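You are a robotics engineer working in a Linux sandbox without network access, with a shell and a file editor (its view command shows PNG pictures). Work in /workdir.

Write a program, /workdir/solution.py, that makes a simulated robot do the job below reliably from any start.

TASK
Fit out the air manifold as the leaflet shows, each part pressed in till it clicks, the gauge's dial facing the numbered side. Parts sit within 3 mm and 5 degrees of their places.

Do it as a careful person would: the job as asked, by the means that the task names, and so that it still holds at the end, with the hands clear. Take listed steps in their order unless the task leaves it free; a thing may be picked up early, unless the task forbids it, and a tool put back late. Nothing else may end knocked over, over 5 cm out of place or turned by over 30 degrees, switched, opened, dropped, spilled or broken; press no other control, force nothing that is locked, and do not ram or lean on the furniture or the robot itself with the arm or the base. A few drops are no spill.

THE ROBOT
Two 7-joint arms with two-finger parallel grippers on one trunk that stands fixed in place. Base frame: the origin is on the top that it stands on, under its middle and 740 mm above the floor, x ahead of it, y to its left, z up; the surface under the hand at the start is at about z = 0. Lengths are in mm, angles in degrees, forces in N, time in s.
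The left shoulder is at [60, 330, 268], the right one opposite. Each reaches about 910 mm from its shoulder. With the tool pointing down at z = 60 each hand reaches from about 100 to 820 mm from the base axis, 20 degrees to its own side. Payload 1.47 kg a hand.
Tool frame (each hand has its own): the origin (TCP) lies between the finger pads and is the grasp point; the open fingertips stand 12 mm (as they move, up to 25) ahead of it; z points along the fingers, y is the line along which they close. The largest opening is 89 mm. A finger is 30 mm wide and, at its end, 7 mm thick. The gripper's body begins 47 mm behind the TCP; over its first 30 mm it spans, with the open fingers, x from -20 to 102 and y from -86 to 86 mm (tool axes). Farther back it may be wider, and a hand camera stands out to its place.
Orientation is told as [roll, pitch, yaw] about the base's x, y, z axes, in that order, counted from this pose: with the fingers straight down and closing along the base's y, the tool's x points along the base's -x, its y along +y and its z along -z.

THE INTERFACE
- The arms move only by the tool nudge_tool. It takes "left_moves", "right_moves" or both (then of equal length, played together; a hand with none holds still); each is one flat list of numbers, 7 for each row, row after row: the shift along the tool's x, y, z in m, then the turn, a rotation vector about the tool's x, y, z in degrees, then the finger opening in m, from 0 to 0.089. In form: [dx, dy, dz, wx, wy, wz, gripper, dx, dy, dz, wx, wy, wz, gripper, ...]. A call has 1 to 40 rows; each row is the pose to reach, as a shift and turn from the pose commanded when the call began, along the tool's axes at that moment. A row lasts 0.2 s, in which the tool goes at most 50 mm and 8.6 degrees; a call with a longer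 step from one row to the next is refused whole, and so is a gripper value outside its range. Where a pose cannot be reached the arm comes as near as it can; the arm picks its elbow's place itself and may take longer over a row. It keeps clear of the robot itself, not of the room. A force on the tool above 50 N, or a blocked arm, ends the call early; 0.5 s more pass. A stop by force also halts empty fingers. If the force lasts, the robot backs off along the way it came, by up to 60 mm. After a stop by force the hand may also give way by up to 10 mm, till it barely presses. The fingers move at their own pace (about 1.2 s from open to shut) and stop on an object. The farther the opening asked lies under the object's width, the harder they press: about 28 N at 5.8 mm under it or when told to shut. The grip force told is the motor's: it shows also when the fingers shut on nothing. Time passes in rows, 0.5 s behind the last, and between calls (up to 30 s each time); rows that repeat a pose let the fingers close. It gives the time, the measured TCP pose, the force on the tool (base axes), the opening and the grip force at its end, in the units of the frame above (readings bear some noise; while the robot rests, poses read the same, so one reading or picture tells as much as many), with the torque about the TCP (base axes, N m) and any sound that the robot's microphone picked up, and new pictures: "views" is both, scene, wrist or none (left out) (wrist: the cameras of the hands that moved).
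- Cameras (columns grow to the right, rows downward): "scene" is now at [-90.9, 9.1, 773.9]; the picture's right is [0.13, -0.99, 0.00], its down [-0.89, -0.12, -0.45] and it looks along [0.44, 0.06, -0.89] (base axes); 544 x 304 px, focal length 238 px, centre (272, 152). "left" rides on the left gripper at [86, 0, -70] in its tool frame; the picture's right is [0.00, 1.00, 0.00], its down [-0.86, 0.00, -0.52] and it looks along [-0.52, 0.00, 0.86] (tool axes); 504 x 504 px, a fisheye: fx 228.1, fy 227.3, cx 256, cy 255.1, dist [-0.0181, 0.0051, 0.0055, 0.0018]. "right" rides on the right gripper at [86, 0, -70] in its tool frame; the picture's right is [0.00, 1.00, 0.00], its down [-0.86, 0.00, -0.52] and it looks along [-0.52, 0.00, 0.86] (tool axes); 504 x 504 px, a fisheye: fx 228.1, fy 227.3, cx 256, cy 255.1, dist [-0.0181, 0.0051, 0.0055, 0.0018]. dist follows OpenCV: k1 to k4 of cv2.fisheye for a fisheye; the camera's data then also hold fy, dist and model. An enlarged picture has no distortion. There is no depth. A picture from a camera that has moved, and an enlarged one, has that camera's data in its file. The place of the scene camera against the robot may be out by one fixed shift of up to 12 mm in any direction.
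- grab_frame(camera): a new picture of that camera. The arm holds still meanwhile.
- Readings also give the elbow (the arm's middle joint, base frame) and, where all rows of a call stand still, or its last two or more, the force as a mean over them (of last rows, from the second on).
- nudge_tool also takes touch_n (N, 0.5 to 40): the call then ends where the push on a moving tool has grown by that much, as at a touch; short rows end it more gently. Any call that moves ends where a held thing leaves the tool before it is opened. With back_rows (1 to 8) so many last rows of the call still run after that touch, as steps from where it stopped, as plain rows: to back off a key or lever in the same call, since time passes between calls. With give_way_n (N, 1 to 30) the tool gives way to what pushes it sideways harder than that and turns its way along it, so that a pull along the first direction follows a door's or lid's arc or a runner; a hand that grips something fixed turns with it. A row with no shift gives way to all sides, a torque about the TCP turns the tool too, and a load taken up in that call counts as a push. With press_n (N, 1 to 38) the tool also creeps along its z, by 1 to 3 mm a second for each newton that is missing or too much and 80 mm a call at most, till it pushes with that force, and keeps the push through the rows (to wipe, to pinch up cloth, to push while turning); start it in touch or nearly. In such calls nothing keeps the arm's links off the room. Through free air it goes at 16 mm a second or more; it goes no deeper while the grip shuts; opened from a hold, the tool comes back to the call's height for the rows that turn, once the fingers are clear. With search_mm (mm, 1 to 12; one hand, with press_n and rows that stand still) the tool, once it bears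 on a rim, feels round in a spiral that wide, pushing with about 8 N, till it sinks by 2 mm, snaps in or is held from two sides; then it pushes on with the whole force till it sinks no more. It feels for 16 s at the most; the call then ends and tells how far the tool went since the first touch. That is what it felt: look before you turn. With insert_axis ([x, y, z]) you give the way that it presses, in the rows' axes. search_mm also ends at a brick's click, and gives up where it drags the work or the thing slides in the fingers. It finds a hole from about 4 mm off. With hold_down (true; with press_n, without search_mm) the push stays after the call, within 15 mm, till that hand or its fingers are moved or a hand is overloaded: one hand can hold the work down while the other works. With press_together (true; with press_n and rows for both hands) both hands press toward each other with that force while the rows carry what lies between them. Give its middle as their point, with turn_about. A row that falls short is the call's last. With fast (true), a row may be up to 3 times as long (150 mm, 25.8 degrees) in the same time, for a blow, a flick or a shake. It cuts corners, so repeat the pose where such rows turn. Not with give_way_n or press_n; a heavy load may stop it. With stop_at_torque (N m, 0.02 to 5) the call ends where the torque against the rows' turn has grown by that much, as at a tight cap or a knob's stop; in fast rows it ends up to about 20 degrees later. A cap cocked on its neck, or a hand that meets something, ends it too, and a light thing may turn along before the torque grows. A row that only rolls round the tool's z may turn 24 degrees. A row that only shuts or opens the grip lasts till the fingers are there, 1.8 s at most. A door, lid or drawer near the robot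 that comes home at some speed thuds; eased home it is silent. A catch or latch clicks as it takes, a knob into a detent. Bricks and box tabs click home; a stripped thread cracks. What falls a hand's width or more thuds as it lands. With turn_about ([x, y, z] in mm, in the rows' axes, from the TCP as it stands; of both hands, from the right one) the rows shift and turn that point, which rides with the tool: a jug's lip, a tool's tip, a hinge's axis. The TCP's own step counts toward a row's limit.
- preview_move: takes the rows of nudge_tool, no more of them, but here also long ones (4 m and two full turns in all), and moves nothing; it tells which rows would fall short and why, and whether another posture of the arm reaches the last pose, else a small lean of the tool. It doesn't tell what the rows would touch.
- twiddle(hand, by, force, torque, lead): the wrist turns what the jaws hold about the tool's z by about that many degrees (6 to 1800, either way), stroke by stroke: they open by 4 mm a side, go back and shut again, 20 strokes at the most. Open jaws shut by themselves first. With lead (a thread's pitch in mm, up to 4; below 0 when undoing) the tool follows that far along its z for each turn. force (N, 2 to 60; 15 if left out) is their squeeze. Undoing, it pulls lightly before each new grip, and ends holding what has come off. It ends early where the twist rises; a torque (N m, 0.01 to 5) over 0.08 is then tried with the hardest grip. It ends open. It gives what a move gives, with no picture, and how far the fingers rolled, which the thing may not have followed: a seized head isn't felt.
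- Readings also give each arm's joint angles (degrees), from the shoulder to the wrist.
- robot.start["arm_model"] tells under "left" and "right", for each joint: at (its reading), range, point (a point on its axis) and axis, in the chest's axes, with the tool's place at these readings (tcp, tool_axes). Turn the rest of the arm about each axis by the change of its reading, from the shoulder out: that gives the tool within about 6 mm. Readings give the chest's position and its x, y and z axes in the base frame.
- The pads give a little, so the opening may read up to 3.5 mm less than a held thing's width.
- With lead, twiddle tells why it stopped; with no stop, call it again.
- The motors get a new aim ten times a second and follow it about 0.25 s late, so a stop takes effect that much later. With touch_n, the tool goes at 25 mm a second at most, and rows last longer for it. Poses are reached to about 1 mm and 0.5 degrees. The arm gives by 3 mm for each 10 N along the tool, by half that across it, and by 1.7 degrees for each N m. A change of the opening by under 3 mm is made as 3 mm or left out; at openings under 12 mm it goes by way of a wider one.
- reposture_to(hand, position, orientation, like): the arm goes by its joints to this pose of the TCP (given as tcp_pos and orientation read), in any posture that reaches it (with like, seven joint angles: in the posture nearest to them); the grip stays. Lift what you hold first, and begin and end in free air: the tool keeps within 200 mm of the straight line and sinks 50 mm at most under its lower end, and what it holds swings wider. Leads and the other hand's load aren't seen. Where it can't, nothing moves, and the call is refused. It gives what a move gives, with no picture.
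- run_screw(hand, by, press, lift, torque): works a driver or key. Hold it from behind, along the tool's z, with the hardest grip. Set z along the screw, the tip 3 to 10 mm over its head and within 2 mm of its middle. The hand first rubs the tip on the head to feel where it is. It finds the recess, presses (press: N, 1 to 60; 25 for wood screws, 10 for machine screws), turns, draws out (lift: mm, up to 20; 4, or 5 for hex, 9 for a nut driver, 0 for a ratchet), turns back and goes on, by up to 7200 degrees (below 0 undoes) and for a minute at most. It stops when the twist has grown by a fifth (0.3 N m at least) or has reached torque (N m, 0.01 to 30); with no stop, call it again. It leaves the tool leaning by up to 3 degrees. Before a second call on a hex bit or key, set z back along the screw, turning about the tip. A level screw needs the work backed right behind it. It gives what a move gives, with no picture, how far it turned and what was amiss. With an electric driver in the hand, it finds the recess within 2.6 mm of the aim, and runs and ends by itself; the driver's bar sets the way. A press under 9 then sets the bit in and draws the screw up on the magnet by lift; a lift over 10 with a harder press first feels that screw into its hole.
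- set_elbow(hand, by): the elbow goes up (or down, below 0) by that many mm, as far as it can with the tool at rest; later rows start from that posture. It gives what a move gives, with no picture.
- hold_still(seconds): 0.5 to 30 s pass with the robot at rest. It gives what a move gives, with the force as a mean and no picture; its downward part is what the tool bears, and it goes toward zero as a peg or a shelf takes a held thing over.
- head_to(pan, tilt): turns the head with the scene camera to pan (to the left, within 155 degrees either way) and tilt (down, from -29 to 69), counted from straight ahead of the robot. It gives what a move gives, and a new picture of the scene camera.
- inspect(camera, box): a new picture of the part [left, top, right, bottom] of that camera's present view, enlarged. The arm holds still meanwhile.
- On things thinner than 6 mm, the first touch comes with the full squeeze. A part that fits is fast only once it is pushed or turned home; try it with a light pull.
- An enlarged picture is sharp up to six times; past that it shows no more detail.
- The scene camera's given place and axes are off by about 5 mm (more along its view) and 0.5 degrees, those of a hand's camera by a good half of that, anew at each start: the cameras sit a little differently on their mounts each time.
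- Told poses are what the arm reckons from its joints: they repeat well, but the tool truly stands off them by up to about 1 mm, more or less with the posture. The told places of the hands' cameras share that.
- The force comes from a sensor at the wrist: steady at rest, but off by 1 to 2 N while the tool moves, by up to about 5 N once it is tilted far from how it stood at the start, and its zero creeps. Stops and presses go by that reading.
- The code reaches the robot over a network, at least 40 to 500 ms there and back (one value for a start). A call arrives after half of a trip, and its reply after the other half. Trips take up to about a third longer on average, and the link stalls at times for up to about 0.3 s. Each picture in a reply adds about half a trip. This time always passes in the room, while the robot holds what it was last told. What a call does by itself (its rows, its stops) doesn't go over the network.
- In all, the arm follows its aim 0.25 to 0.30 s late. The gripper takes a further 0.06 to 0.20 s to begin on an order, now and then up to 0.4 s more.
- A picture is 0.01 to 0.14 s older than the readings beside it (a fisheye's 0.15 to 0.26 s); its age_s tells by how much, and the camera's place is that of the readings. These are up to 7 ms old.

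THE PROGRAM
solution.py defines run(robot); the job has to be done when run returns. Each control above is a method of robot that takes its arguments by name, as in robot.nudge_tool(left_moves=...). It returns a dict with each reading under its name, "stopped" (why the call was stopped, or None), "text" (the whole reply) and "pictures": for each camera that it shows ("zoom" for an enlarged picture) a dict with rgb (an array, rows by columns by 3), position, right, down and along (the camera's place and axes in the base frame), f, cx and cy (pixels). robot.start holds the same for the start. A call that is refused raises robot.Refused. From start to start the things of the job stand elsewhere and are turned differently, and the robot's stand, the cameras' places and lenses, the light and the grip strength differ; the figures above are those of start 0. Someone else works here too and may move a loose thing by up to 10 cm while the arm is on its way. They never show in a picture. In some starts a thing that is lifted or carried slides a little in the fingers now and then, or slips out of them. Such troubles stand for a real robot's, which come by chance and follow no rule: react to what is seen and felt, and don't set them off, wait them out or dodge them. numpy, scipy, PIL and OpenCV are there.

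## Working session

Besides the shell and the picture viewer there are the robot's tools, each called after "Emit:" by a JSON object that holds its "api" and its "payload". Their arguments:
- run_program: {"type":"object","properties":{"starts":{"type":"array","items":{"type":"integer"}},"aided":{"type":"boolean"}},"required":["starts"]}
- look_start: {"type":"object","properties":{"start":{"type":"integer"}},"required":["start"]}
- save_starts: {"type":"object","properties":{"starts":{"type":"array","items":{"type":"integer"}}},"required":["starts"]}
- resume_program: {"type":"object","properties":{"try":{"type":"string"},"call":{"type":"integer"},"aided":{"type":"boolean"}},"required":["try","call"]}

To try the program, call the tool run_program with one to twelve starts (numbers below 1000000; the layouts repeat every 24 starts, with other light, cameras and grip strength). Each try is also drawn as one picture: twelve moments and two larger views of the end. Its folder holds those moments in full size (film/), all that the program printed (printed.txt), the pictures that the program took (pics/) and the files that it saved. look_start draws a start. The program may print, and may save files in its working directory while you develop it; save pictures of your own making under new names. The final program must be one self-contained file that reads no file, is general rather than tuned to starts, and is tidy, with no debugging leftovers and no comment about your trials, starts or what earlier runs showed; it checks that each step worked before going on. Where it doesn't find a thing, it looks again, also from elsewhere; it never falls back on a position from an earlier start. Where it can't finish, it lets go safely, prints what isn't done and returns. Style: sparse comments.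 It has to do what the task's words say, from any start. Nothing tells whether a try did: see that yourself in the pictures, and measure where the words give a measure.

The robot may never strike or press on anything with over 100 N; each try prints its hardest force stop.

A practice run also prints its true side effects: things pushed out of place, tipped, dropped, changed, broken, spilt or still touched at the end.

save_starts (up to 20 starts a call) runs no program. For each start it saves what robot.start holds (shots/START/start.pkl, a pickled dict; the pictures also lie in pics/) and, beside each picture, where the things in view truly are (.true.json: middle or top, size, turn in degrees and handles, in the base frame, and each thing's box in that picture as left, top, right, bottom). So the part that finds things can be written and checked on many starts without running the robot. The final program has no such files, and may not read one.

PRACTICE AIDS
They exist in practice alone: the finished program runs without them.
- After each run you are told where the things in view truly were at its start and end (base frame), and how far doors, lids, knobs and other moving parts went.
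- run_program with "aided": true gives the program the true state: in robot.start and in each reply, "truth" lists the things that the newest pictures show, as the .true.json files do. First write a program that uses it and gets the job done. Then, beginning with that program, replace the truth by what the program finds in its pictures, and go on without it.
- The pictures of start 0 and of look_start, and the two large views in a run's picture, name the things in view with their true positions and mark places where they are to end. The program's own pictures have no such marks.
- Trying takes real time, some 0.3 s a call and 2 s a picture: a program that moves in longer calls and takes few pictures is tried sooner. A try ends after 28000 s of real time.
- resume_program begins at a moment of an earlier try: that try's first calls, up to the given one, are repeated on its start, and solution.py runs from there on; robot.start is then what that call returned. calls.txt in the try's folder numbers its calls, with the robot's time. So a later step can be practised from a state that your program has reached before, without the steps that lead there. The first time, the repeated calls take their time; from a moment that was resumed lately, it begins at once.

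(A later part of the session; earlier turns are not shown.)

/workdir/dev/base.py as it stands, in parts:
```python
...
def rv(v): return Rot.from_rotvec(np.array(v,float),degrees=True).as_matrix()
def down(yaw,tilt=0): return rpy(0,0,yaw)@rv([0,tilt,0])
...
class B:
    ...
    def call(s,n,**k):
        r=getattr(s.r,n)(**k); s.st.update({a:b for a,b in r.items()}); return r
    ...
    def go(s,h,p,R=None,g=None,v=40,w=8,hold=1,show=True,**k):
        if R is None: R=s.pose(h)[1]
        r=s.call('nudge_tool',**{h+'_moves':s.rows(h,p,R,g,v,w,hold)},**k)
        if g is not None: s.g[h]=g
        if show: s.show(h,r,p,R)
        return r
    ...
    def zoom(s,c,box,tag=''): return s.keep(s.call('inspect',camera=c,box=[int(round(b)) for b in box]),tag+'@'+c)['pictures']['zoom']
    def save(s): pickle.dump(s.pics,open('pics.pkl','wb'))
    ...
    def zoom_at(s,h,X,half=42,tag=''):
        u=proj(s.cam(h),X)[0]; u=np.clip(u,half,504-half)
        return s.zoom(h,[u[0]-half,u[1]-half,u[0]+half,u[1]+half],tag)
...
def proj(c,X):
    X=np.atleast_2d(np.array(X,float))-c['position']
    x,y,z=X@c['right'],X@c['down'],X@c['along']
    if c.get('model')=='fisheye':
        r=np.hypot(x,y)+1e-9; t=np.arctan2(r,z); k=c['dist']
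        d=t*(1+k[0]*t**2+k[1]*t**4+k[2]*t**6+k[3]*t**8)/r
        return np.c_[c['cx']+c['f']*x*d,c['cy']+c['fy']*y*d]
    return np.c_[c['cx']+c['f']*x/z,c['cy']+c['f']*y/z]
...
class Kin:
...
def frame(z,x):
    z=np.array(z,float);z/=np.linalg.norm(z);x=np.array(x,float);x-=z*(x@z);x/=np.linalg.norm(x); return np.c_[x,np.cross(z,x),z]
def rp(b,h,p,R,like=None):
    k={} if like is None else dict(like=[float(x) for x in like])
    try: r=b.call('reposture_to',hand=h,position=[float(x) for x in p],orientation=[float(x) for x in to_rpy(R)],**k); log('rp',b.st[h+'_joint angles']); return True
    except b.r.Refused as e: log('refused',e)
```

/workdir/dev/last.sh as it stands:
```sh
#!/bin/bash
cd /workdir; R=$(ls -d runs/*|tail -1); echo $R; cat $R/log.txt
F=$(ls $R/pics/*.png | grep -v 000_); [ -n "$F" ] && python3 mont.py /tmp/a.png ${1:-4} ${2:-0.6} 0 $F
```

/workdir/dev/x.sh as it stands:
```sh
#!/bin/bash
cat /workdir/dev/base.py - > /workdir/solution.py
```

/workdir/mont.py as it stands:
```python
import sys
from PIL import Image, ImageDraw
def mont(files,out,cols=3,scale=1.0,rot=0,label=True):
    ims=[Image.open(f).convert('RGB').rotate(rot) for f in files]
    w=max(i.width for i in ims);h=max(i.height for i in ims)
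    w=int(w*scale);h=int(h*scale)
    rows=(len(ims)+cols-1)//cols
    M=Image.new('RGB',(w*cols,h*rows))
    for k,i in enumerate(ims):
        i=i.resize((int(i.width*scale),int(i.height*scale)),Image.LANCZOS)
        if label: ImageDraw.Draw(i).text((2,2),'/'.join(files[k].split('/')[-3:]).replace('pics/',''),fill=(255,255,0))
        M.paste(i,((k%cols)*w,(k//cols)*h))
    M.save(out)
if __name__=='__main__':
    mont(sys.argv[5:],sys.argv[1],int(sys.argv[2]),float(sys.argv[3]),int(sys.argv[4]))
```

Emit:
{"api": "resume_program", "payload": {"try": "005_start0", "call": 15}}

```text
start 0: the program ran to its end; ended at 103 s after 34 calls; force stops 0; side effects: manifold cartridge1 is still touched; picture: runs/009_start0/film.png
truly, at the start (base frame, mm): red manifold block middle [325.0, 78.0, 19.0], turned -90.0 degrees; large brass cartridge middle [62.0, 116.0, 12.0], turned 179.0 degrees; blue release collet middle [103.0, -56.0, 9.0], turned -129.0 degrees; large brass cartridge middle [435.0, 51.0, 12.0], turned 80.0 degrees; blue release collet middle [249.0, -248.0, 9.0], turned 31.0 degrees; small brass cartridge middle [186.0, 288.0, 12.0], turned 177.0 degrees; orange release collet middle [120.0, 207.0, 9.0], turned -18.0 degrees; large brass cartridge middle [538.0, 312.0, 12.0], turned -25.0 degrees; blue release collet middle [393.0, -37.0, 9.0], turned 138.0 degrees; small brass cartridge middle [430.0, 101.0, 12.0], turned -32.0 degrees; orange release collet middle [167.0, 86.0, 9.0], turned 77.0 degrees; push-in hose tail middle [259.0, -49.0, 9.0], turned -134.0 degrees; push-in hose tail middle [443.0, -18.0, 9.0], turned -12.0 degrees; yellow blanking stopper middle [409.0, -147.0, 10.0], turned -91.0 degrees;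 sintered bronze silencer middle [230.0, 360.0, 8.0], turned -82.0 degrees; black pressure gauge middle [382.0, -221.0, 10.0], turned -51.0 degrees
truly, at the end (base frame, mm): red manifold block middle [325.0, 78.0, 19.0], turned -90.0 degrees; large brass cartridge middle [62.0, 116.0, 12.0], turned 179.0 degrees; blue release collet middle [103.0, -56.0, 9.0], turned -129.0 degrees; large brass cartridge middle [325.0, 155.0, 36.0], turned 77.0 degrees; blue release collet middle [249.0, -248.0, 9.0], turned 31.0 degrees; small brass cartridge middle [186.0, 288.0, 12.0], turned 177.0 degrees; orange release collet middle [120.0, 207.0, 9.0], turned -18.0 degrees; large brass cartridge middle [538.0, 312.0, 12.0], turned -25.0 degrees; blue release collet middle [393.0, -37.0, 9.0], turned 138.0 degrees; small brass cartridge middle [430.0, 101.0, 12.0], turned -32.0 degrees; orange release collet middle [167.0, 86.0, 9.0], turned 77.0 degrees; push-in hose tail middle [259.0, -49.0, 9.0], turned -134.0 degrees; push-in hose tail middle [443.0, -18.0, 9.0], turned -12.0 degrees; yellow blanking stopper middle [409.0, -147.0, 10.0], turned -91.0 degrees; sintered bronze silencer middle [230.0, 360.0, 8.0], turned -82.0 degrees; black pressure gauge middle [382.0, -221.0, 10.0], turned -51.0 degrees
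```

```bash
cd /workdir; dev/last.sh
```

```text
runs/009_start0
r [325.8 154.4  73. ] [-0.1, 0.0, 0.0] F [-0.4, -0.3, 0.7] w 0.0 d): the force on the tool changed by as mu
press 10 {'give_way_n': 1} 2.0 r [325.8 154.6  72.8] [0.1, 0.0, 0.0] F [0.0, 0.8, 7.5] w 0.0 
[0.04, -0.08, 0.01]
press 20 {'give_way_n': 1} 2.1 r [325.6 154.7  72.7] [0.1, -0.3, -0.1] F [-0.1, -0.3, 17.3] w 0.0 
[-0.01, -0.04, 0.0]
r [325.6 154.7  72.7] [0.2, -0.3, -0.1] F [-0.2, -0.3, 17.2] w 0.0 
r [322.9 149.4  79.5] [-0.8, 0.2, 0.0] F [0.0, 0.3, -0.5] w 0.0 
r [325.2 154.3  73. ] [0.0, 0.1, -0.1] F [0.0, 0.2, 0.2] w 0.0 d): the force on the tool changed by as mu
press 20 {'insert_axis': [0.2, -0.3, 1]} 2.0 r [325.1 154.4  72.6] [0.7, -0.4, -0.1] F [-0.6, -3.2, 21.4] w 0.0 
r [322.1 149.4  77. ] [0.0, 0.1, -0.1] F [0.0, 0.1, -0.5] w 0.0 
r [325.  154.3  72.9] [-0.1, -0.3, 0.4] F [0.0, 0.2, 0.3] w 0.0 d): the force on the tool changed by as mu
[0, 0, 2]
r [325.1 154.6  72.8] [0.0, -0.3, 0.4] F [-0.6, -0.7, 3.3] w 0.0 
[0, 0, 2]
r [325.2 154.7  72.8] [-0.1, -0.3, 0.4] F [-2.1, -3.5, 7.4] w 0.0 
[1, 0, 0]
r [325.1 154.7  72.7] [-0.1, -0.4, 0.4] F [-1.0, -2.9, 7.2] w 0.0 
[0, -1, 0]
r [325.1 154.6  72.8] [0.1, -0.4, 0.4] F [-0.7, -1.3, 6.3] w 0.0 
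[0, -1, 0]
r [325.1 154.3  72.8] [0.3, -0.4, 0.4] F [-0.3, 0.5, 5.2] w 0.0 
[0, 0, 2]
r [325.1 154.3  72.7] [0.3, -0.5, 0.4] F [-1.1, -0.7, 8.7] w 0.0 
[0, 0, -6]
r [323.8 152.3  72.8] [-0.1, -0.3, 0.4] F [-0.2, -0.2, 0.4] w 0.0 
r [325.6 154.8  72.9] [-0.2, 0.0, 0.2] F [0.2, -0.3, 0.4] w 0.0 d): the force on the tool changed by as mu
press 22 {'give_way_n': 1} 2.0 r [325.6 154.9  72.6] [0.4, -0.4, 0.2] F [0.1, -0.6, 17.7] w 0.0 
press 26 {'give_way_n': 1} 2.2 r [325.6 154.6  71.6] [0.5, 0.0, 0.2] F [-0.3, -0.5, 24.4] w 0.0  heard: snap
press 30 {'give_way_n': 1} 2.0 r [325.5 154.6  71.6] [0.4, -0.1, 0.1] F [-0.1, 0.9, 27.7] w 0.0 
press 34 {'give_way_n': 1} 2.1 r [325.6 154.5  71.6] [0.5, 0.0, 0.1] F [1.4, 1.4, 31.3] w 0.0 
press 38 {'give_way_n': 1} 2.1 r [325.5 154.6  71.6] [0.4, 0.0, 0.1] F [-0.2, 1.3, 37.2] w 0.0 
r [319.2 143.1  73.8] [-1.6, 1.2, 0.1] F [-0.2, 0.0, -0.1] w 0.0 
r [324.6 154.8  71.8] [0.2, -0.2, 0.1] F [-0.2, -0.2, 0.2] w 0.0 d): the force on the tool changed by as mu
```

```bash
mkdir -p /workdir/src; cd /workdir; cat > src/a_geom.py <<'E'
"""Fits out the air manifold as its leaflet shows: cartridges, collets, plugs, then the gauge."""
import heapq
from collections import namedtuple

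import cv2
import numpy as np
from scipy.spatial.transform import Rotation

HANDS = ("left", "right")
EX, EY, EZ = np.eye(3)
DOWN = np.diag([-1.0, 1.0, -1.0])


class Trouble(Exception):
    """A step did not work; the caller looks again or gives up."""


# ---------------------------------------------------------------- geometry

def unit(v):
    v = np.asarray(v, float)
    return v / (np.linalg.norm(v, axis=-1, keepdims=True) + 1e-12)


def norm(v):
    return np.linalg.norm(v, axis=-1)


def turn(vector):
    return Rotation.from_rotvec(np.asarray(vector, float), degrees=True).as_matrix()


def turn_vector(R):
    return Rotation.from_matrix(R).as_rotvec(degrees=True)


def angle(a, b):
    return np.degrees(np.arccos(np.clip(np.sum(unit(a) * unit(b), -1), -1, 1)))


def pose(p=(0, 0, 0), R=np.eye(3)):
    T = np.eye(4)
    T[:3, :3], T[:3, 3] = R, p
    return T


def inverse(T):
    return pose(-T[:3, :3].T @ T[:3, 3], T[:3, :3].T)


def apply(T, points):
    return np.asarray(points, float) @ np.swapaxes(T[..., :3, :3], -1, -2) + (
        T[:3, 3] if T.ndim == 2 else T[..., None, :3, 3])


def shifted(T, offset):
    return pose(T[:3, 3] + offset, T[:3, :3])


def axes(z, x):
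    z = unit(z)
    x = unit(x - z * np.dot(x, z))
    return np.column_stack([x, np.cross(z, x), z])


def heading(degrees):
    a = np.radians(degrees)
    return np.stack([np.cos(a), np.sin(a), np.zeros_like(a)], -1)


def yaw_of(v):
    return float(np.degrees(np.arctan2(v[1], v[0])))


def tool_down(yaw, tilt=0.0):
    return turn(EZ * yaw) @ DOWN @ turn(EY * tilt)


def other(hand):
    return HANDS[hand == "left"]


class Box:
    """A box whose edges along its own z are rounded, so that it also serves as a cylinder."""

    def __init__(self, T, half, radius=0.0, margin=0.0):
        self.T, self.half, self.radius, self.margin = T, np.array(half, float), radius, margin
        self.reach = float(norm(self.half)) + margin

    def distance(self, points):
        d = np.abs((points - self.T[:3, 3]) @ self.T[:3, :3]) - self.half
        x, y = d[..., 0] + self.radius, d[..., 1] + self.radius
        side = np.hypot(np.maximum(x, 0), np.maximum(y, 0)) + np.minimum(np.maximum(x, y), 0) - self.radius
        z = d[..., 2]
        outside = np.hypot(np.maximum(side, 0), np.maximum(z, 0))
        return outside + np.minimum(np.maximum(side, z), 0) - self.margin


def slab(T, half_x, half_y, low, high, radius=0.0, margin=0.0):
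    return Box(T @ pose((0, 0, (low + high) / 2)), (half_x, half_y, (high - low) / 2), radius, margin)


def rod(T, radius, low, high, margin=0.0):
    return slab(T, radius, radius, low, high, radius, margin)


E
cat > src/b_body.py <<'E'
# ---------------------------------------------------------------- the robot's body

def chain(radius, count, a, b, end_radius=None):
    return np.linspace((*a, radius), (*b, end_radius or radius), count)


# Spheres (x, y, z, radius) on links 1 to 6, from the shoulder, with all joints at zero.
LINKS = [
    np.vstack([chain(49, 3, (0, 0, -100), (0, 0, 0)), chain(49, 1, (0, 30, 0), (0, 30, 0))]),
    np.vstack([chain(49, 2, (0, 75, 0), (0, 75, 50)), chain(48, 4, (0, 70, 100), (0, 0, 165))]),
    np.vstack([chain(46, 4, (0, 0, 200), (52, 0, 293)), chain(46, 1, (52, -30, 293), (52, -30, 293))]),
    np.vstack([chain(45, 3, (52, -70, 293), (0, -65, 355)), chain(44, 3, (-20, -35, 390), (-25, 0, 450))]),
    np.vstack([chain(41, 2, (-25, 0, 490), (-25, 15, 530)), chain(36, 3, (-25, 50, 555), (-25, 55, 635))]),
    np.vstack([chain(41, 3, (-25, 0, 635), (-101, 0, 615)), chain(41, 3, (-101, 0, 612), (-101, 0, 700))]),
]
# Spheres on the gripper's body and camera, in the tool frame.
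PALM = np.vstack(
    [chain(r, 3, (0, r - 52, z), (0, 52 - r, z)) for r, z in ((29, -73), (33, -100), (37, -128))]
    + [chain(12, 4, (x, -38, -56), (x, 38, -56)) for x in (-14, 14)]
    + [chain(20, 2, (-42, 0, -92), (-42, 0, -108)), chain(9, 4, (42, 0, -113), (75, 0, -88)),
       [(88, 0, -77, 25)], chain(14, 2, (0, -45, -181), (0, 45, -181))])
CAMERA = pose((86, 0, -70), turn(EY * -31.15) @ turn(EZ * 90))
PAD = 15.0


def tip_depth(opening):
    """How far the fingertips stand ahead of the TCP: the linkage swings on a 55 mm arm."""
    return np.sqrt(55.0 ** 2 - (opening / 2 - 9) ** 2) - 30.2


def finger_spheres(opening):
    y, z = opening / 2, tip_depth(opening)
    one = np.vstack(
        [chain(0.5, 7, (-13.5, y + dy, z - 0.5), (13.5, y + dy, z - 0.5)) for dy in (0.5, 6.5)]
        + [chain(3.5, 5, (-11.5, y + 3.5, z - dz), (11.5, y + 3.5, z - dz)) for dz in (5, 13, 23, 35)]
        + [chain(6, 3, (0, y + 6, z - 14), (0, y + 7, z - 36)),
           chain(14, 3, (0, y + 10, z - 50), (0, y + 29, z - 76))])
    return np.vstack([one, one * (1, -1, 1, 1)])


class Arm:
    """Kinematics of one arm, for many postures at once."""

    def __init__(self, model, chest):
        self.low, self.high = np.array(model["range"], float).T
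        self._set_joints(apply(chest, model["point"]), unit(model["axis"]) @ chest[:3, :3].T)
        self.tool = chest @ pose(model["tcp"], axes(model["tool_axes"][2], np.array(model["tool_axes"][0])))
        frames = self.frames(-np.array([model["at"]], float))[0]
        self.tool = frames[6] @ self.tool
        self._set_joints(np.array([apply(F, p) for F, p in zip(frames, self.point)]),
                         np.einsum("jab,jb->ja", frames[:, :3, :3], self.axis))
        self.shoulder = self.point[1]
        self.links = [s + (*self.shoulder, 0) for s in LINKS]

    def _set_joints(self, point, axis):
        self.point, self.axis = point, axis
        self.skew = np.cross(np.eye(3), axis[:, None, :])

    def frames(self, Q):
        a = np.radians(Q)[..., None, None]
        R = np.eye(3) + np.sin(a) * self.skew + (1 - np.cos(a)) * (self.skew @ self.skew)
        F = np.zeros((len(Q), 7, 4, 4))
        F[..., :3, :3], F[..., 3, 3] = R, 1
        F[..., :3, 3] = self.point - np.einsum("njab,jb->nja", R, self.point)
        for j in range(1, 7):
            F[:, j] = F[:, j - 1] @ F[:, j]
        return F

    def fk(self, q):
        return self.frames(np.array([q], float))[0, 6] @ self.tool

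    def ik(self, targets, seeds, steps=40, spare=8.0):
        """Damped least squares from each seed; returns the postures and which of them arrived."""
        Q = np.array(seeds, float)
        targets = np.broadcast_to(targets, (len(Q), 4, 4))
        active = np.arange(len(Q))
        low, high = self.low + spare, self.high - spare
        for _ in range(steps):
            F = self.frames(Q[active])
            T, goal = F[:, 6] @ self.tool, targets[active]
            twist = Rotation.from_matrix(goal[:, :3, :3] @ T[:, :3, :3].transpose(0, 2, 1)).as_rotvec()
            error = np.hstack([goal[:, :3, 3] - T[:, :3, 3], 200 * twist])
            busy = norm(error) > 0.2
            active, F, T, error = active[busy], F[busy], T[busy], error[busy]
            if not len(active):
                break
            axis = np.einsum("njab,jb->nja", F[..., :3, :3], self.axis)
            point = np.einsum("njab,jb->nja", F[..., :3, :3], self.point) + F[..., :3, 3]
            J = np.concatenate([np.cross(axis, T[:, None, :3, 3] - point), 200 * axis], -1)
            push = np.einsum("njk,nk->nj", J, error)
            J[((Q[active] <= low) & (push < 0)) | ((Q[active] >= high) & (push > 0))] = 0
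            H = J.transpose(0, 2, 1) @ J + 100 * np.eye(6)
            step = np.degrees(J @ np.linalg.solve(H, error[..., None]))[..., 0]
            step *= np.minimum(1, 25 / (np.abs(step).max(1, keepdims=True) + 1e-9))
            Q[active] = np.clip(Q[active] + step, low, high)
        arrived = np.ones(len(Q), bool)
        arrived[active] = False
        return Q, arrived

    def link_spheres(self, F):
        return [np.concatenate([apply(F[:, j], s[:, :3]), np.broadcast_to(s[:, 3:], (len(F), len(s), 1))], -1)
                for j, s in enumerate(self.links)]


E
cat > /tmp/t.py <<'E'
exec(open('/workdir/dev/base.py').read())
exec(open('/workdir/src/a_geom.py').read());exec(open('/workdir/src/b_body.py').read())
d=pickle.load(open('/workdir/shots/0/start.pkl','rb'))
arms={h:Arm(d['arm_model'][h],pose((0,0,268))) for h in HANDS}
print(arms['left'].fk(d['left_joint angles']))
def draw(c,st,s=2,skip=None):
    im=cv2.resize(c['rgb'],None,fx=s,fy=s,interpolation=cv2.INTER_CUBIC); out=im.copy()
    cols=[(255,0,0),(0,200,0),(0,0,255),(255,0,255),(0,180,180),(255,128,0),(0,0,0)]
    for h in HANDS:
        if h==skip: continue
        F=arms[h].frames(np.array([st[h+'_joint angles']])); S=[x[0] for x in arms[h].link_spheres(F)]
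        T=F[0,6]@arms[h].tool; P=np.vstack([PALM,finger_spheres(st[h+'_grip_width'])]); S.append(np.c_[apply(T,P[:,:3]),P[:,3]])
        for k,sp in enumerate(S):
            m=np.zeros(im.shape[:2],np.uint8)
            for x in sp:
                v=x[:3]-c['position']; A=axes(v,np.array([.3,.2,.9])); a=np.linspace(0,6.283,40); n=np.linalg.norm(v); r=x[3]/np.sqrt(max(1-(x[3]/n)**2,.01))
                pts=x[:3]+r*(np.outer(np.cos(a),A[:,0])+np.outer(np.sin(a),A[:,1]))
                if ((pts-c['position'])@c['along']).min()<10: continue
                cv2.fillPoly(m,[(proj(c,pts)*s).astype(np.int32)],1)
            cv2.drawContours(out,cv2.findContours(m,cv2.RETR_EXTERNAL,cv2.CHAIN_APPROX_NONE)[0],-1,cols[k],1)
    return out
ims=[]
for s in (0,2,11):
    d=pickle.load(open(f'/workdir/shots/{s}/start.pkl','rb')); ims.append(draw(d['pictures']['scene'],d,1.6))
L=pickle.load(open('/workdir/runs/003_start0/pics.pkl','rb'))
L=pickle.load(open('/workdir/runs/008_start0/pics.pkl','rb'))
e=L[2]; ims.append(draw(e['pic'],e['st'],1.6))
a=np.vstack([np.hstack(ims[:2]),np.hstack(ims[2:])])
b=np.hstack([draw(L[-3]['pic'],L[-3]['st'],870/504,'right'),draw(L[-1]['pic'],L[-1]['st'],870/504,'left')])[100:750]
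cv2.imwrite('/tmp/a.png',np.vstack([a,b])[...,::-1])
E
python3 /tmp/t.py
```

```text
[[ -1.    -0.     0.   448.59]
 [ -0.     1.    -0.   272.62]
 [ -0.    -0.    -1.   300.7 ]
 [  0.     0.     0.     1.  ]]
```

View /tmp/a.png

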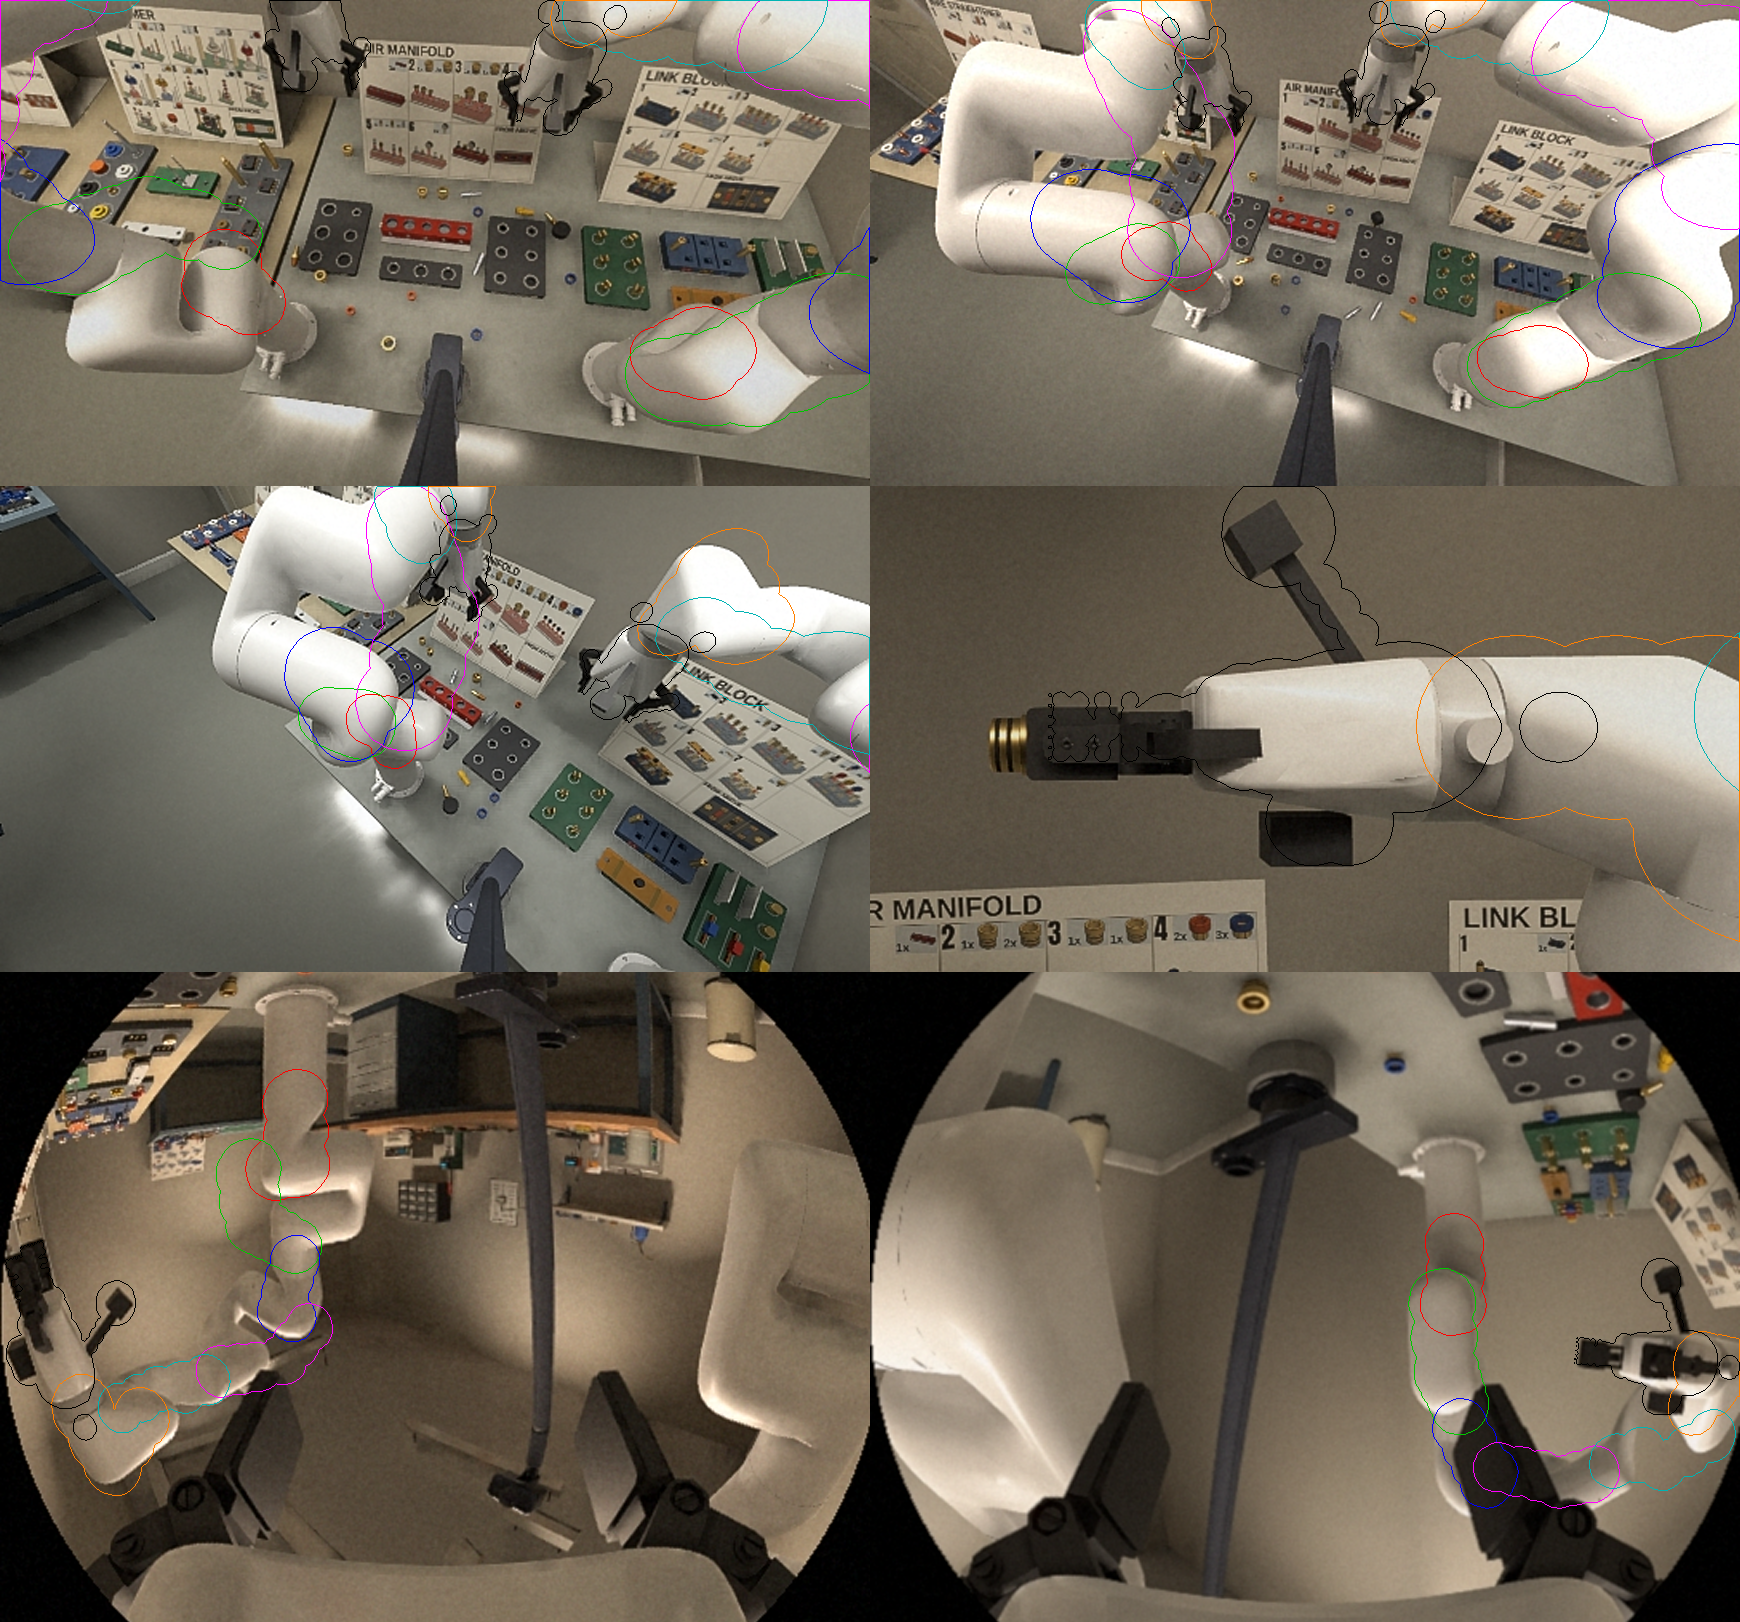

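```bash
cd /workdir; dev/x.sh <<'E'
def run(robot):
    b=B(robot); k=Kin(robot.start,'right')
    b.call('head_to',pan=0,tilt=60)
    def to(q):
        p,R=k.fk(q); return rp(b,'right',p,R,q)
    b.go('left',[400,300,450],down(0))
    b.go('right',[400,-300,500],down(0))
    a=np.radians(31.15)
    def look(C,X):
        al=np.array(X,float)-C; al/=np.linalg.norm(al); F=frame(al,[0,0,1]); R=F@rv([0,31.15,0]); rp(b,'left',np.array(C)-R@[86,0,-70],R)
    look([330,330,520],[60,-330,520])
    for q in ([20,0,0,80,0,40,-100],[20,10,0,30,0,20,-50],[-22,10,0,20,0,10,0],[20,10,0,20,0,10,0],[68,10,0,20,0,10,0]):
        to(q)
        if q[3]==20: b.zoom('left',[120,60,400,340])
    look([330,200,250],[0,0,250]); b.zoom('left',[120,60,400,340])
    look([400,0,250],[0,0,200]); b.zoom('left',[120,60,400,340]); b.zoom_at('left',[0,0,70],50)
    look([400,200,250],[0,0,200]); b.zoom_at('left',[0,0,70],50)
    b.save()
E
cat > /tmp/t.py <<'E'
exec(open('/workdir/dev/base.py').read())
exec(open('/workdir/src/a_geom.py').read());exec(open('/workdir/src/b_body.py').read())
import glob
L=pickle.load(open(sorted(glob.glob('/workdir/runs/*'))[-1]+'/pics.pkl','rb'))
d=pickle.load(open('/workdir/shots/0/start.pkl','rb'))
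arm=Arm(d['arm_model']['right'],pose((0,0,268)))
def rect(c,T,ax,zr,w=160):
    u,z=np.meshgrid(np.arange(-w,w,1.),np.arange(zr[1],zr[0],-1.)); P=np.zeros(u.shape+(3,)); P[...,ax]=u; P[...,2]=z
    uv=proj(c,apply(T,P.reshape(-1,3))).reshape(u.shape+(2,)).astype(np.float32)
    im=cv2.remap(c['rgb'],uv,None,cv2.INTER_CUBIC); o=im.copy()
    for x in range(-150,151,50): cv2.line(o,(x+w,0),(x+w,len(o)),(0,0,255) if x else (255,0,0),1)
    for zz in range(int(np.ceil(zr[0]/50))*50,zr[1],50): cv2.line(o,(0,zr[1]-zz),(2*w,zr[1]-zz),(0,0,255),1); cv2.putText(im,str(zz),(0,zr[1]-zz-2),0,.4,(255,255,0),1)
    return cv2.addWeighted(im,.7,o,.3,0)
cols=[]
for i,ax in((0,0),(2,1)):
    e=L[i]; F=arm.frames(np.array([e['st']['right_joint angles']]))[0]; S=pose(arm.shoulder); print(e['st']['right_joint angles'])
    cols.append(np.vstack([rect(e['pic'],F[4]@S,ax,(480,760)),rect(e['pic'],F[3]@S,ax,(250,520)),rect(e['pic'],F[1]@S,ax,(-120,330))]))
cols.append(rect(L[3]['pic'],pose(),0,(-20,980)))
cols.append(np.vstack([rect(L[4]['pic'],pose(),1,(-20,480)),rect(L[5]['pic'],pose(),1,(-20,230)),rect(L[6]['pic'],pose(),0,(-20,230))]))
cv2.imwrite('/tmp/a.png',np.hstack(cols)[...,::-1])
E
```

```text
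(no output)
```

Emit:
{"api": "run_program", "payload": {"starts": [0]}}

```text
start 0: the program ran to its end; ended at 27 s after 19 calls; force stops 0; side effects: none; picture: runs/010_start0/film.png
truly, at the start (base frame, mm): red manifold block middle [325.0, 78.0, 19.0], turned -90.0 degrees; large brass cartridge middle [62.0, 116.0, 12.0], turned 179.0 degrees; blue release collet middle [103.0, -56.0, 9.0], turned -129.0 degrees; large brass cartridge middle [435.0, 51.0, 12.0], turned 80.0 degrees; blue release collet middle [249.0, -248.0, 9.0], turned 31.0 degrees; small brass cartridge middle [186.0, 288.0, 12.0], turned 177.0 degrees; orange release collet middle [120.0, 207.0, 9.0], turned -18.0 degrees; large brass cartridge middle [538.0, 312.0, 12.0], turned -25.0 degrees; blue release collet middle [393.0, -37.0, 9.0], turned 138.0 degrees; small brass cartridge middle [430.0, 101.0, 12.0], turned -32.0 degrees; orange release collet middle [167.0, 86.0, 9.0], turned 77.0 degrees; push-in hose tail middle [259.0, -49.0, 9.0], turned -134.0 degrees; push-in hose tail middle [443.0, -18.0, 9.0], turned -12.0 degrees; yellow blanking stopper middle [409.0, -147.0, 10.0], turned -91.0 degrees; sintered bronze silencer middle [230.0, 360.0, 8.0], turned -82.0 degrees; black pressure gauge middle [382.0, -221.0, 10.0], turned -51.0 degrees
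truly, at the end (base frame, mm): red manifold block middle [325.0, 78.0, 19.0], turned -90.0 degrees; large brass cartridge middle [62.0, 116.0, 12.0], turned 179.0 degrees; blue release collet middle [103.0, -56.0, 9.0], turned -129.0 degrees; large brass cartridge middle [435.0, 51.0, 12.0], turned 80.0 degrees; blue release collet middle [249.0, -248.0, 9.0], turned 31.0 degrees; small brass cartridge middle [186.0, 288.0, 12.0], turned 177.0 degrees; orange release collet middle [120.0, 207.0, 9.0], turned -18.0 degrees; large brass cartridge middle [538.0, 312.0, 12.0], turned -25.0 degrees; blue release collet middle [393.0, -37.0, 9.0], turned 138.0 degrees; small brass cartridge middle [430.0, 101.0, 12.0], turned -32.0 degrees; orange release collet middle [167.0, 86.0, 9.0], turned 77.0 degrees; push-in hose tail middle [259.0, -49.0, 9.0], turned -134.0 degrees; push-in hose tail middle [443.0, -18.0, 9.0], turned -12.0 degrees; yellow blanking stopper middle [409.0, -147.0, 10.0], turned -91.0 degrees; sintered bronze silencer middle [230.0, 360.0, 8.0], turned -82.0 degrees; black pressure gauge middle [382.0, -221.0, 10.0], turned -51.0 degrees
```

```bash
cd /workdir; cat $(ls -d runs/*|tail -1)/log.txt; python3 /tmp/t.py
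```

```text
l [400.1 300.1 450. ] [-0.1, 0.0, 0.0] F [0.1, 0.1, -0.3] w 88.8 
r [ 399.4 -300.5  499.8] [0.0, -0.1, -0.1] F [0.0, 0.5, -0.1] w 88.8 
refused it found no way there; nothing moved
rp [26.5, 0.2, -6.5, 79.7, 0.1, 40.4, -100.3]
rp [24.1, 11.6, -6.8, 27.2, 4.5, 21.4, -51.5]
rp [-13.1, 11.0, -16.3, 18.7, 12.1, 10.4, -4.4]
rp [21.8, 9.5, -3.1, 20.7, 2.0, 9.9, -0.9]
rp [63.8, 10.4, 7.6, 19.1, -6.6, 10.6, 3.2]
refused it found no way there; nothing moved
refused it found no way there; nothing moved
refused it found no way there; nothing moved
[-13.1, 11.0, -16.3, 18.7, 12.1, 10.4, -4.4]
[63.8, 10.4, 7.6, 19.1, -6.6, 10.6, 3.2]
```

View /tmp/a.png

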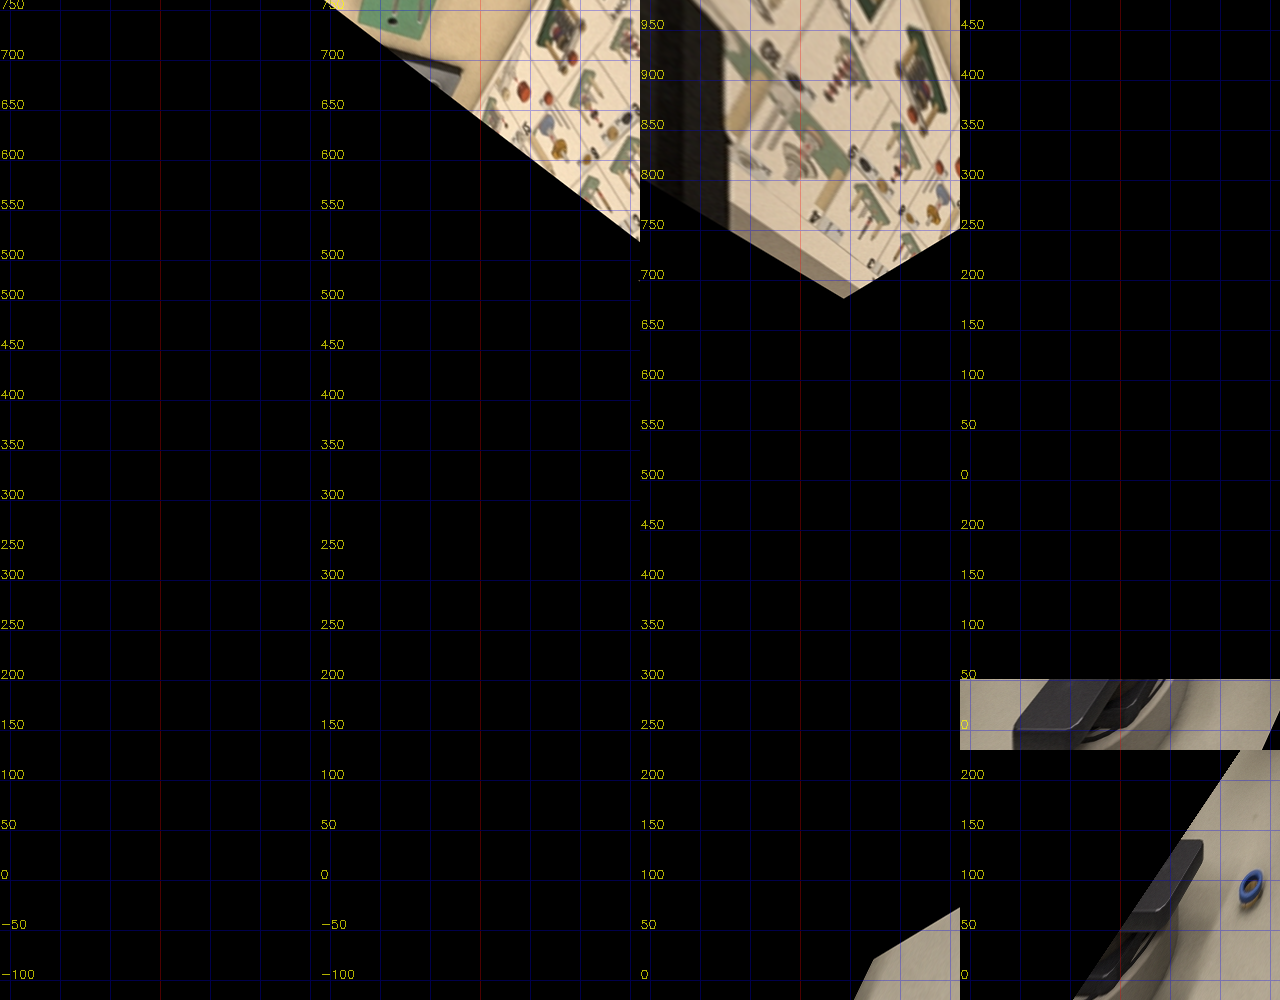

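```bash
cd /workdir; cat src/a_geom.py src/b_body.py - <<'E' | dev/x.sh
def run(robot):
    b=B(robot); A={h:Arm(robot.start['arm_model'][h],pose((0,0,268))) for h in HANDS}
    b.call('head_to',pan=0,tilt=60)
    def to(h,q):
        T=A[h].fk(q); return rp(b,h,T[:3,3],T[:3,:3],q)
    b.go('left',[400,300,450],down(0))
    b.go('right',[400,-300,500],down(0))
    rng=np.random.default_rng(0)
    def look(C,X):
        al=unit(np.array(X,float)-C); T=np.array([pose(C,axes(al,EZ)@turn(EZ*r))@inverse(CAMERA) for r in rng.uniform(0,360,300)])
        q0=np.array(b.st['left_joint angles']); Q,ok=A['left'].ik(T,q0+rng.normal(size=(300,7))*30); Q=Q[ok]
        for q in Q[np.argsort(norm(Q-q0))][:12]:
            if to('left',q): return
    look([330,330,520],[60,-330,520])
    for q in ([20,0,0,80,0,40,-100],[20,10,0,30,0,20,-50],[-22,20,0,40,0,30,0],[20,20,0,40,0,30,0],[68,20,0,40,0,30,0]):
        to('right',q)
        if q[3]==40: b.zoom('left',[100,100,410,410])
    to('right',[-20,20,0,60,0,30,0])
    look([130,300,520],[0,0,350]); b.zoom('left',[60,60,450,450])
    look([400,0,250],[0,0,200]); b.zoom('left',[100,100,410,410]); b.zoom_at('left',[0,0,70],50)
    look([200,200,130],[0,0,70]); b.zoom_at('left',[0,0,70],80)
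    b.save()
E
```

```text
(no output)
```

Emit:
{"api": "run_program", "payload": {"starts": [0]}}

```text
start 0: the program ran to its end; ended at 42 s after 20 calls; force stops 1, the hardest at 50 N; side effects: none; picture: runs/011_start0/film.png
truly, at the start (base frame, mm): red manifold block middle [325.0, 78.0, 19.0], turned -90.0 degrees; large brass cartridge middle [62.0, 116.0, 12.0], turned 179.0 degrees; blue release collet middle [103.0, -56.0, 9.0], turned -129.0 degrees; large brass cartridge middle [435.0, 51.0, 12.0], turned 80.0 degrees; blue release collet middle [249.0, -248.0, 9.0], turned 31.0 degrees; small brass cartridge middle [186.0, 288.0, 12.0], turned 177.0 degrees; orange release collet middle [120.0, 207.0, 9.0], turned -18.0 degrees; large brass cartridge middle [538.0, 312.0, 12.0], turned -25.0 degrees; blue release collet middle [393.0, -37.0, 9.0], turned 138.0 degrees; small brass cartridge middle [430.0, 101.0, 12.0], turned -32.0 degrees; orange release collet middle [167.0, 86.0, 9.0], turned 77.0 degrees; push-in hose tail middle [259.0, -49.0, 9.0], turned -134.0 degrees; push-in hose tail middle [443.0, -18.0, 9.0], turned -12.0 degrees; yellow blanking stopper middle [409.0, -147.0, 10.0], turned -91.0 degrees; sintered bronze silencer middle [230.0, 360.0, 8.0], turned -82.0 degrees; black pressure gauge middle [382.0, -221.0, 10.0], turned -51.0 degrees
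truly, at the end (base frame, mm): red manifold block middle [325.0, 78.0, 19.0], turned -90.0 degrees; large brass cartridge middle [62.0, 116.0, 12.0], turned 179.0 degrees; blue release collet middle [103.0, -56.0, 9.0], turned -129.0 degrees; large brass cartridge middle [435.0, 51.0, 12.0], turned 80.0 degrees; blue release collet middle [249.0, -248.0, 9.0], turned 31.0 degrees; small brass cartridge middle [186.0, 288.0, 12.0], turned 177.0 degrees; orange release collet middle [120.0, 207.0, 9.0], turned -18.0 degrees; large brass cartridge middle [538.0, 312.0, 12.0], turned -25.0 degrees; blue release collet middle [393.0, -37.0, 9.0], turned 138.0 degrees; small brass cartridge middle [430.0, 101.0, 12.0], turned -32.0 degrees; orange release collet middle [167.0, 86.0, 9.0], turned 77.0 degrees; push-in hose tail middle [259.0, -49.0, 9.0], turned -134.0 degrees; push-in hose tail middle [443.0, -18.0, 9.0], turned -12.0 degrees; yellow blanking stopper middle [409.0, -147.0, 10.0], turned -91.0 degrees; sintered bronze silencer middle [230.0, 360.0, 8.0], turned -82.0 degrees; black pressure gauge middle [382.0, -221.0, 10.0], turned -51.0 degrees
```

```bash
cd /workdir; cat $(ls -d runs/*|tail -1)/log.txt; python3 /tmp/t.py
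```

```text
l [400.1 300.  450. ] [-0.1, 0.0, 0.0] F [0.1, 0.1, -0.3] w 88.8 
r [ 399.5 -300.2  499.8] [0.0, -0.1, -0.1] F [-0.2, 0.2, -0.2] w 88.8 
rp [21.4, 6.2, -36.2, 92.4, 64.1, 154.7, 141.0]
rp [24.9, 0.0, -4.8, 80.1, -0.2, 39.8, -99.8]
rp [23.4, 9.7, -5.1, 30.5, 3.7, 19.9, -51.9]
rp [-19.8, 19.9, -4.0, 40.4, 3.3, 29.6, -1.1]
rp [19.5, 19.8, 0.5, 40.5, -0.3, 29.5, 0.2]
rp [67.5, 20.0, 0.7, 40.0, -0.2, 29.9, 0.0]
rp [13.2, 17.7, -0.2, 54.5, -0.1, 28.2, 0.1]
rp [10.1, -38.5, -8.3, 122.5, 42.3, 139.3, 151.4]
rp [32.4, 35.7, 16.2, 72.6, 18.7, 125.2, 76.1]
rp [27.5, 25.1, -1.3, 136.2, 40.1, 97.0, 112.0]
[-19.8, 19.9, -4.0, 40.4, 3.3, 29.6, -1.1]
[67.5, 20.0, 0.7, 40.0, -0.2, 29.9, 0.0]
```

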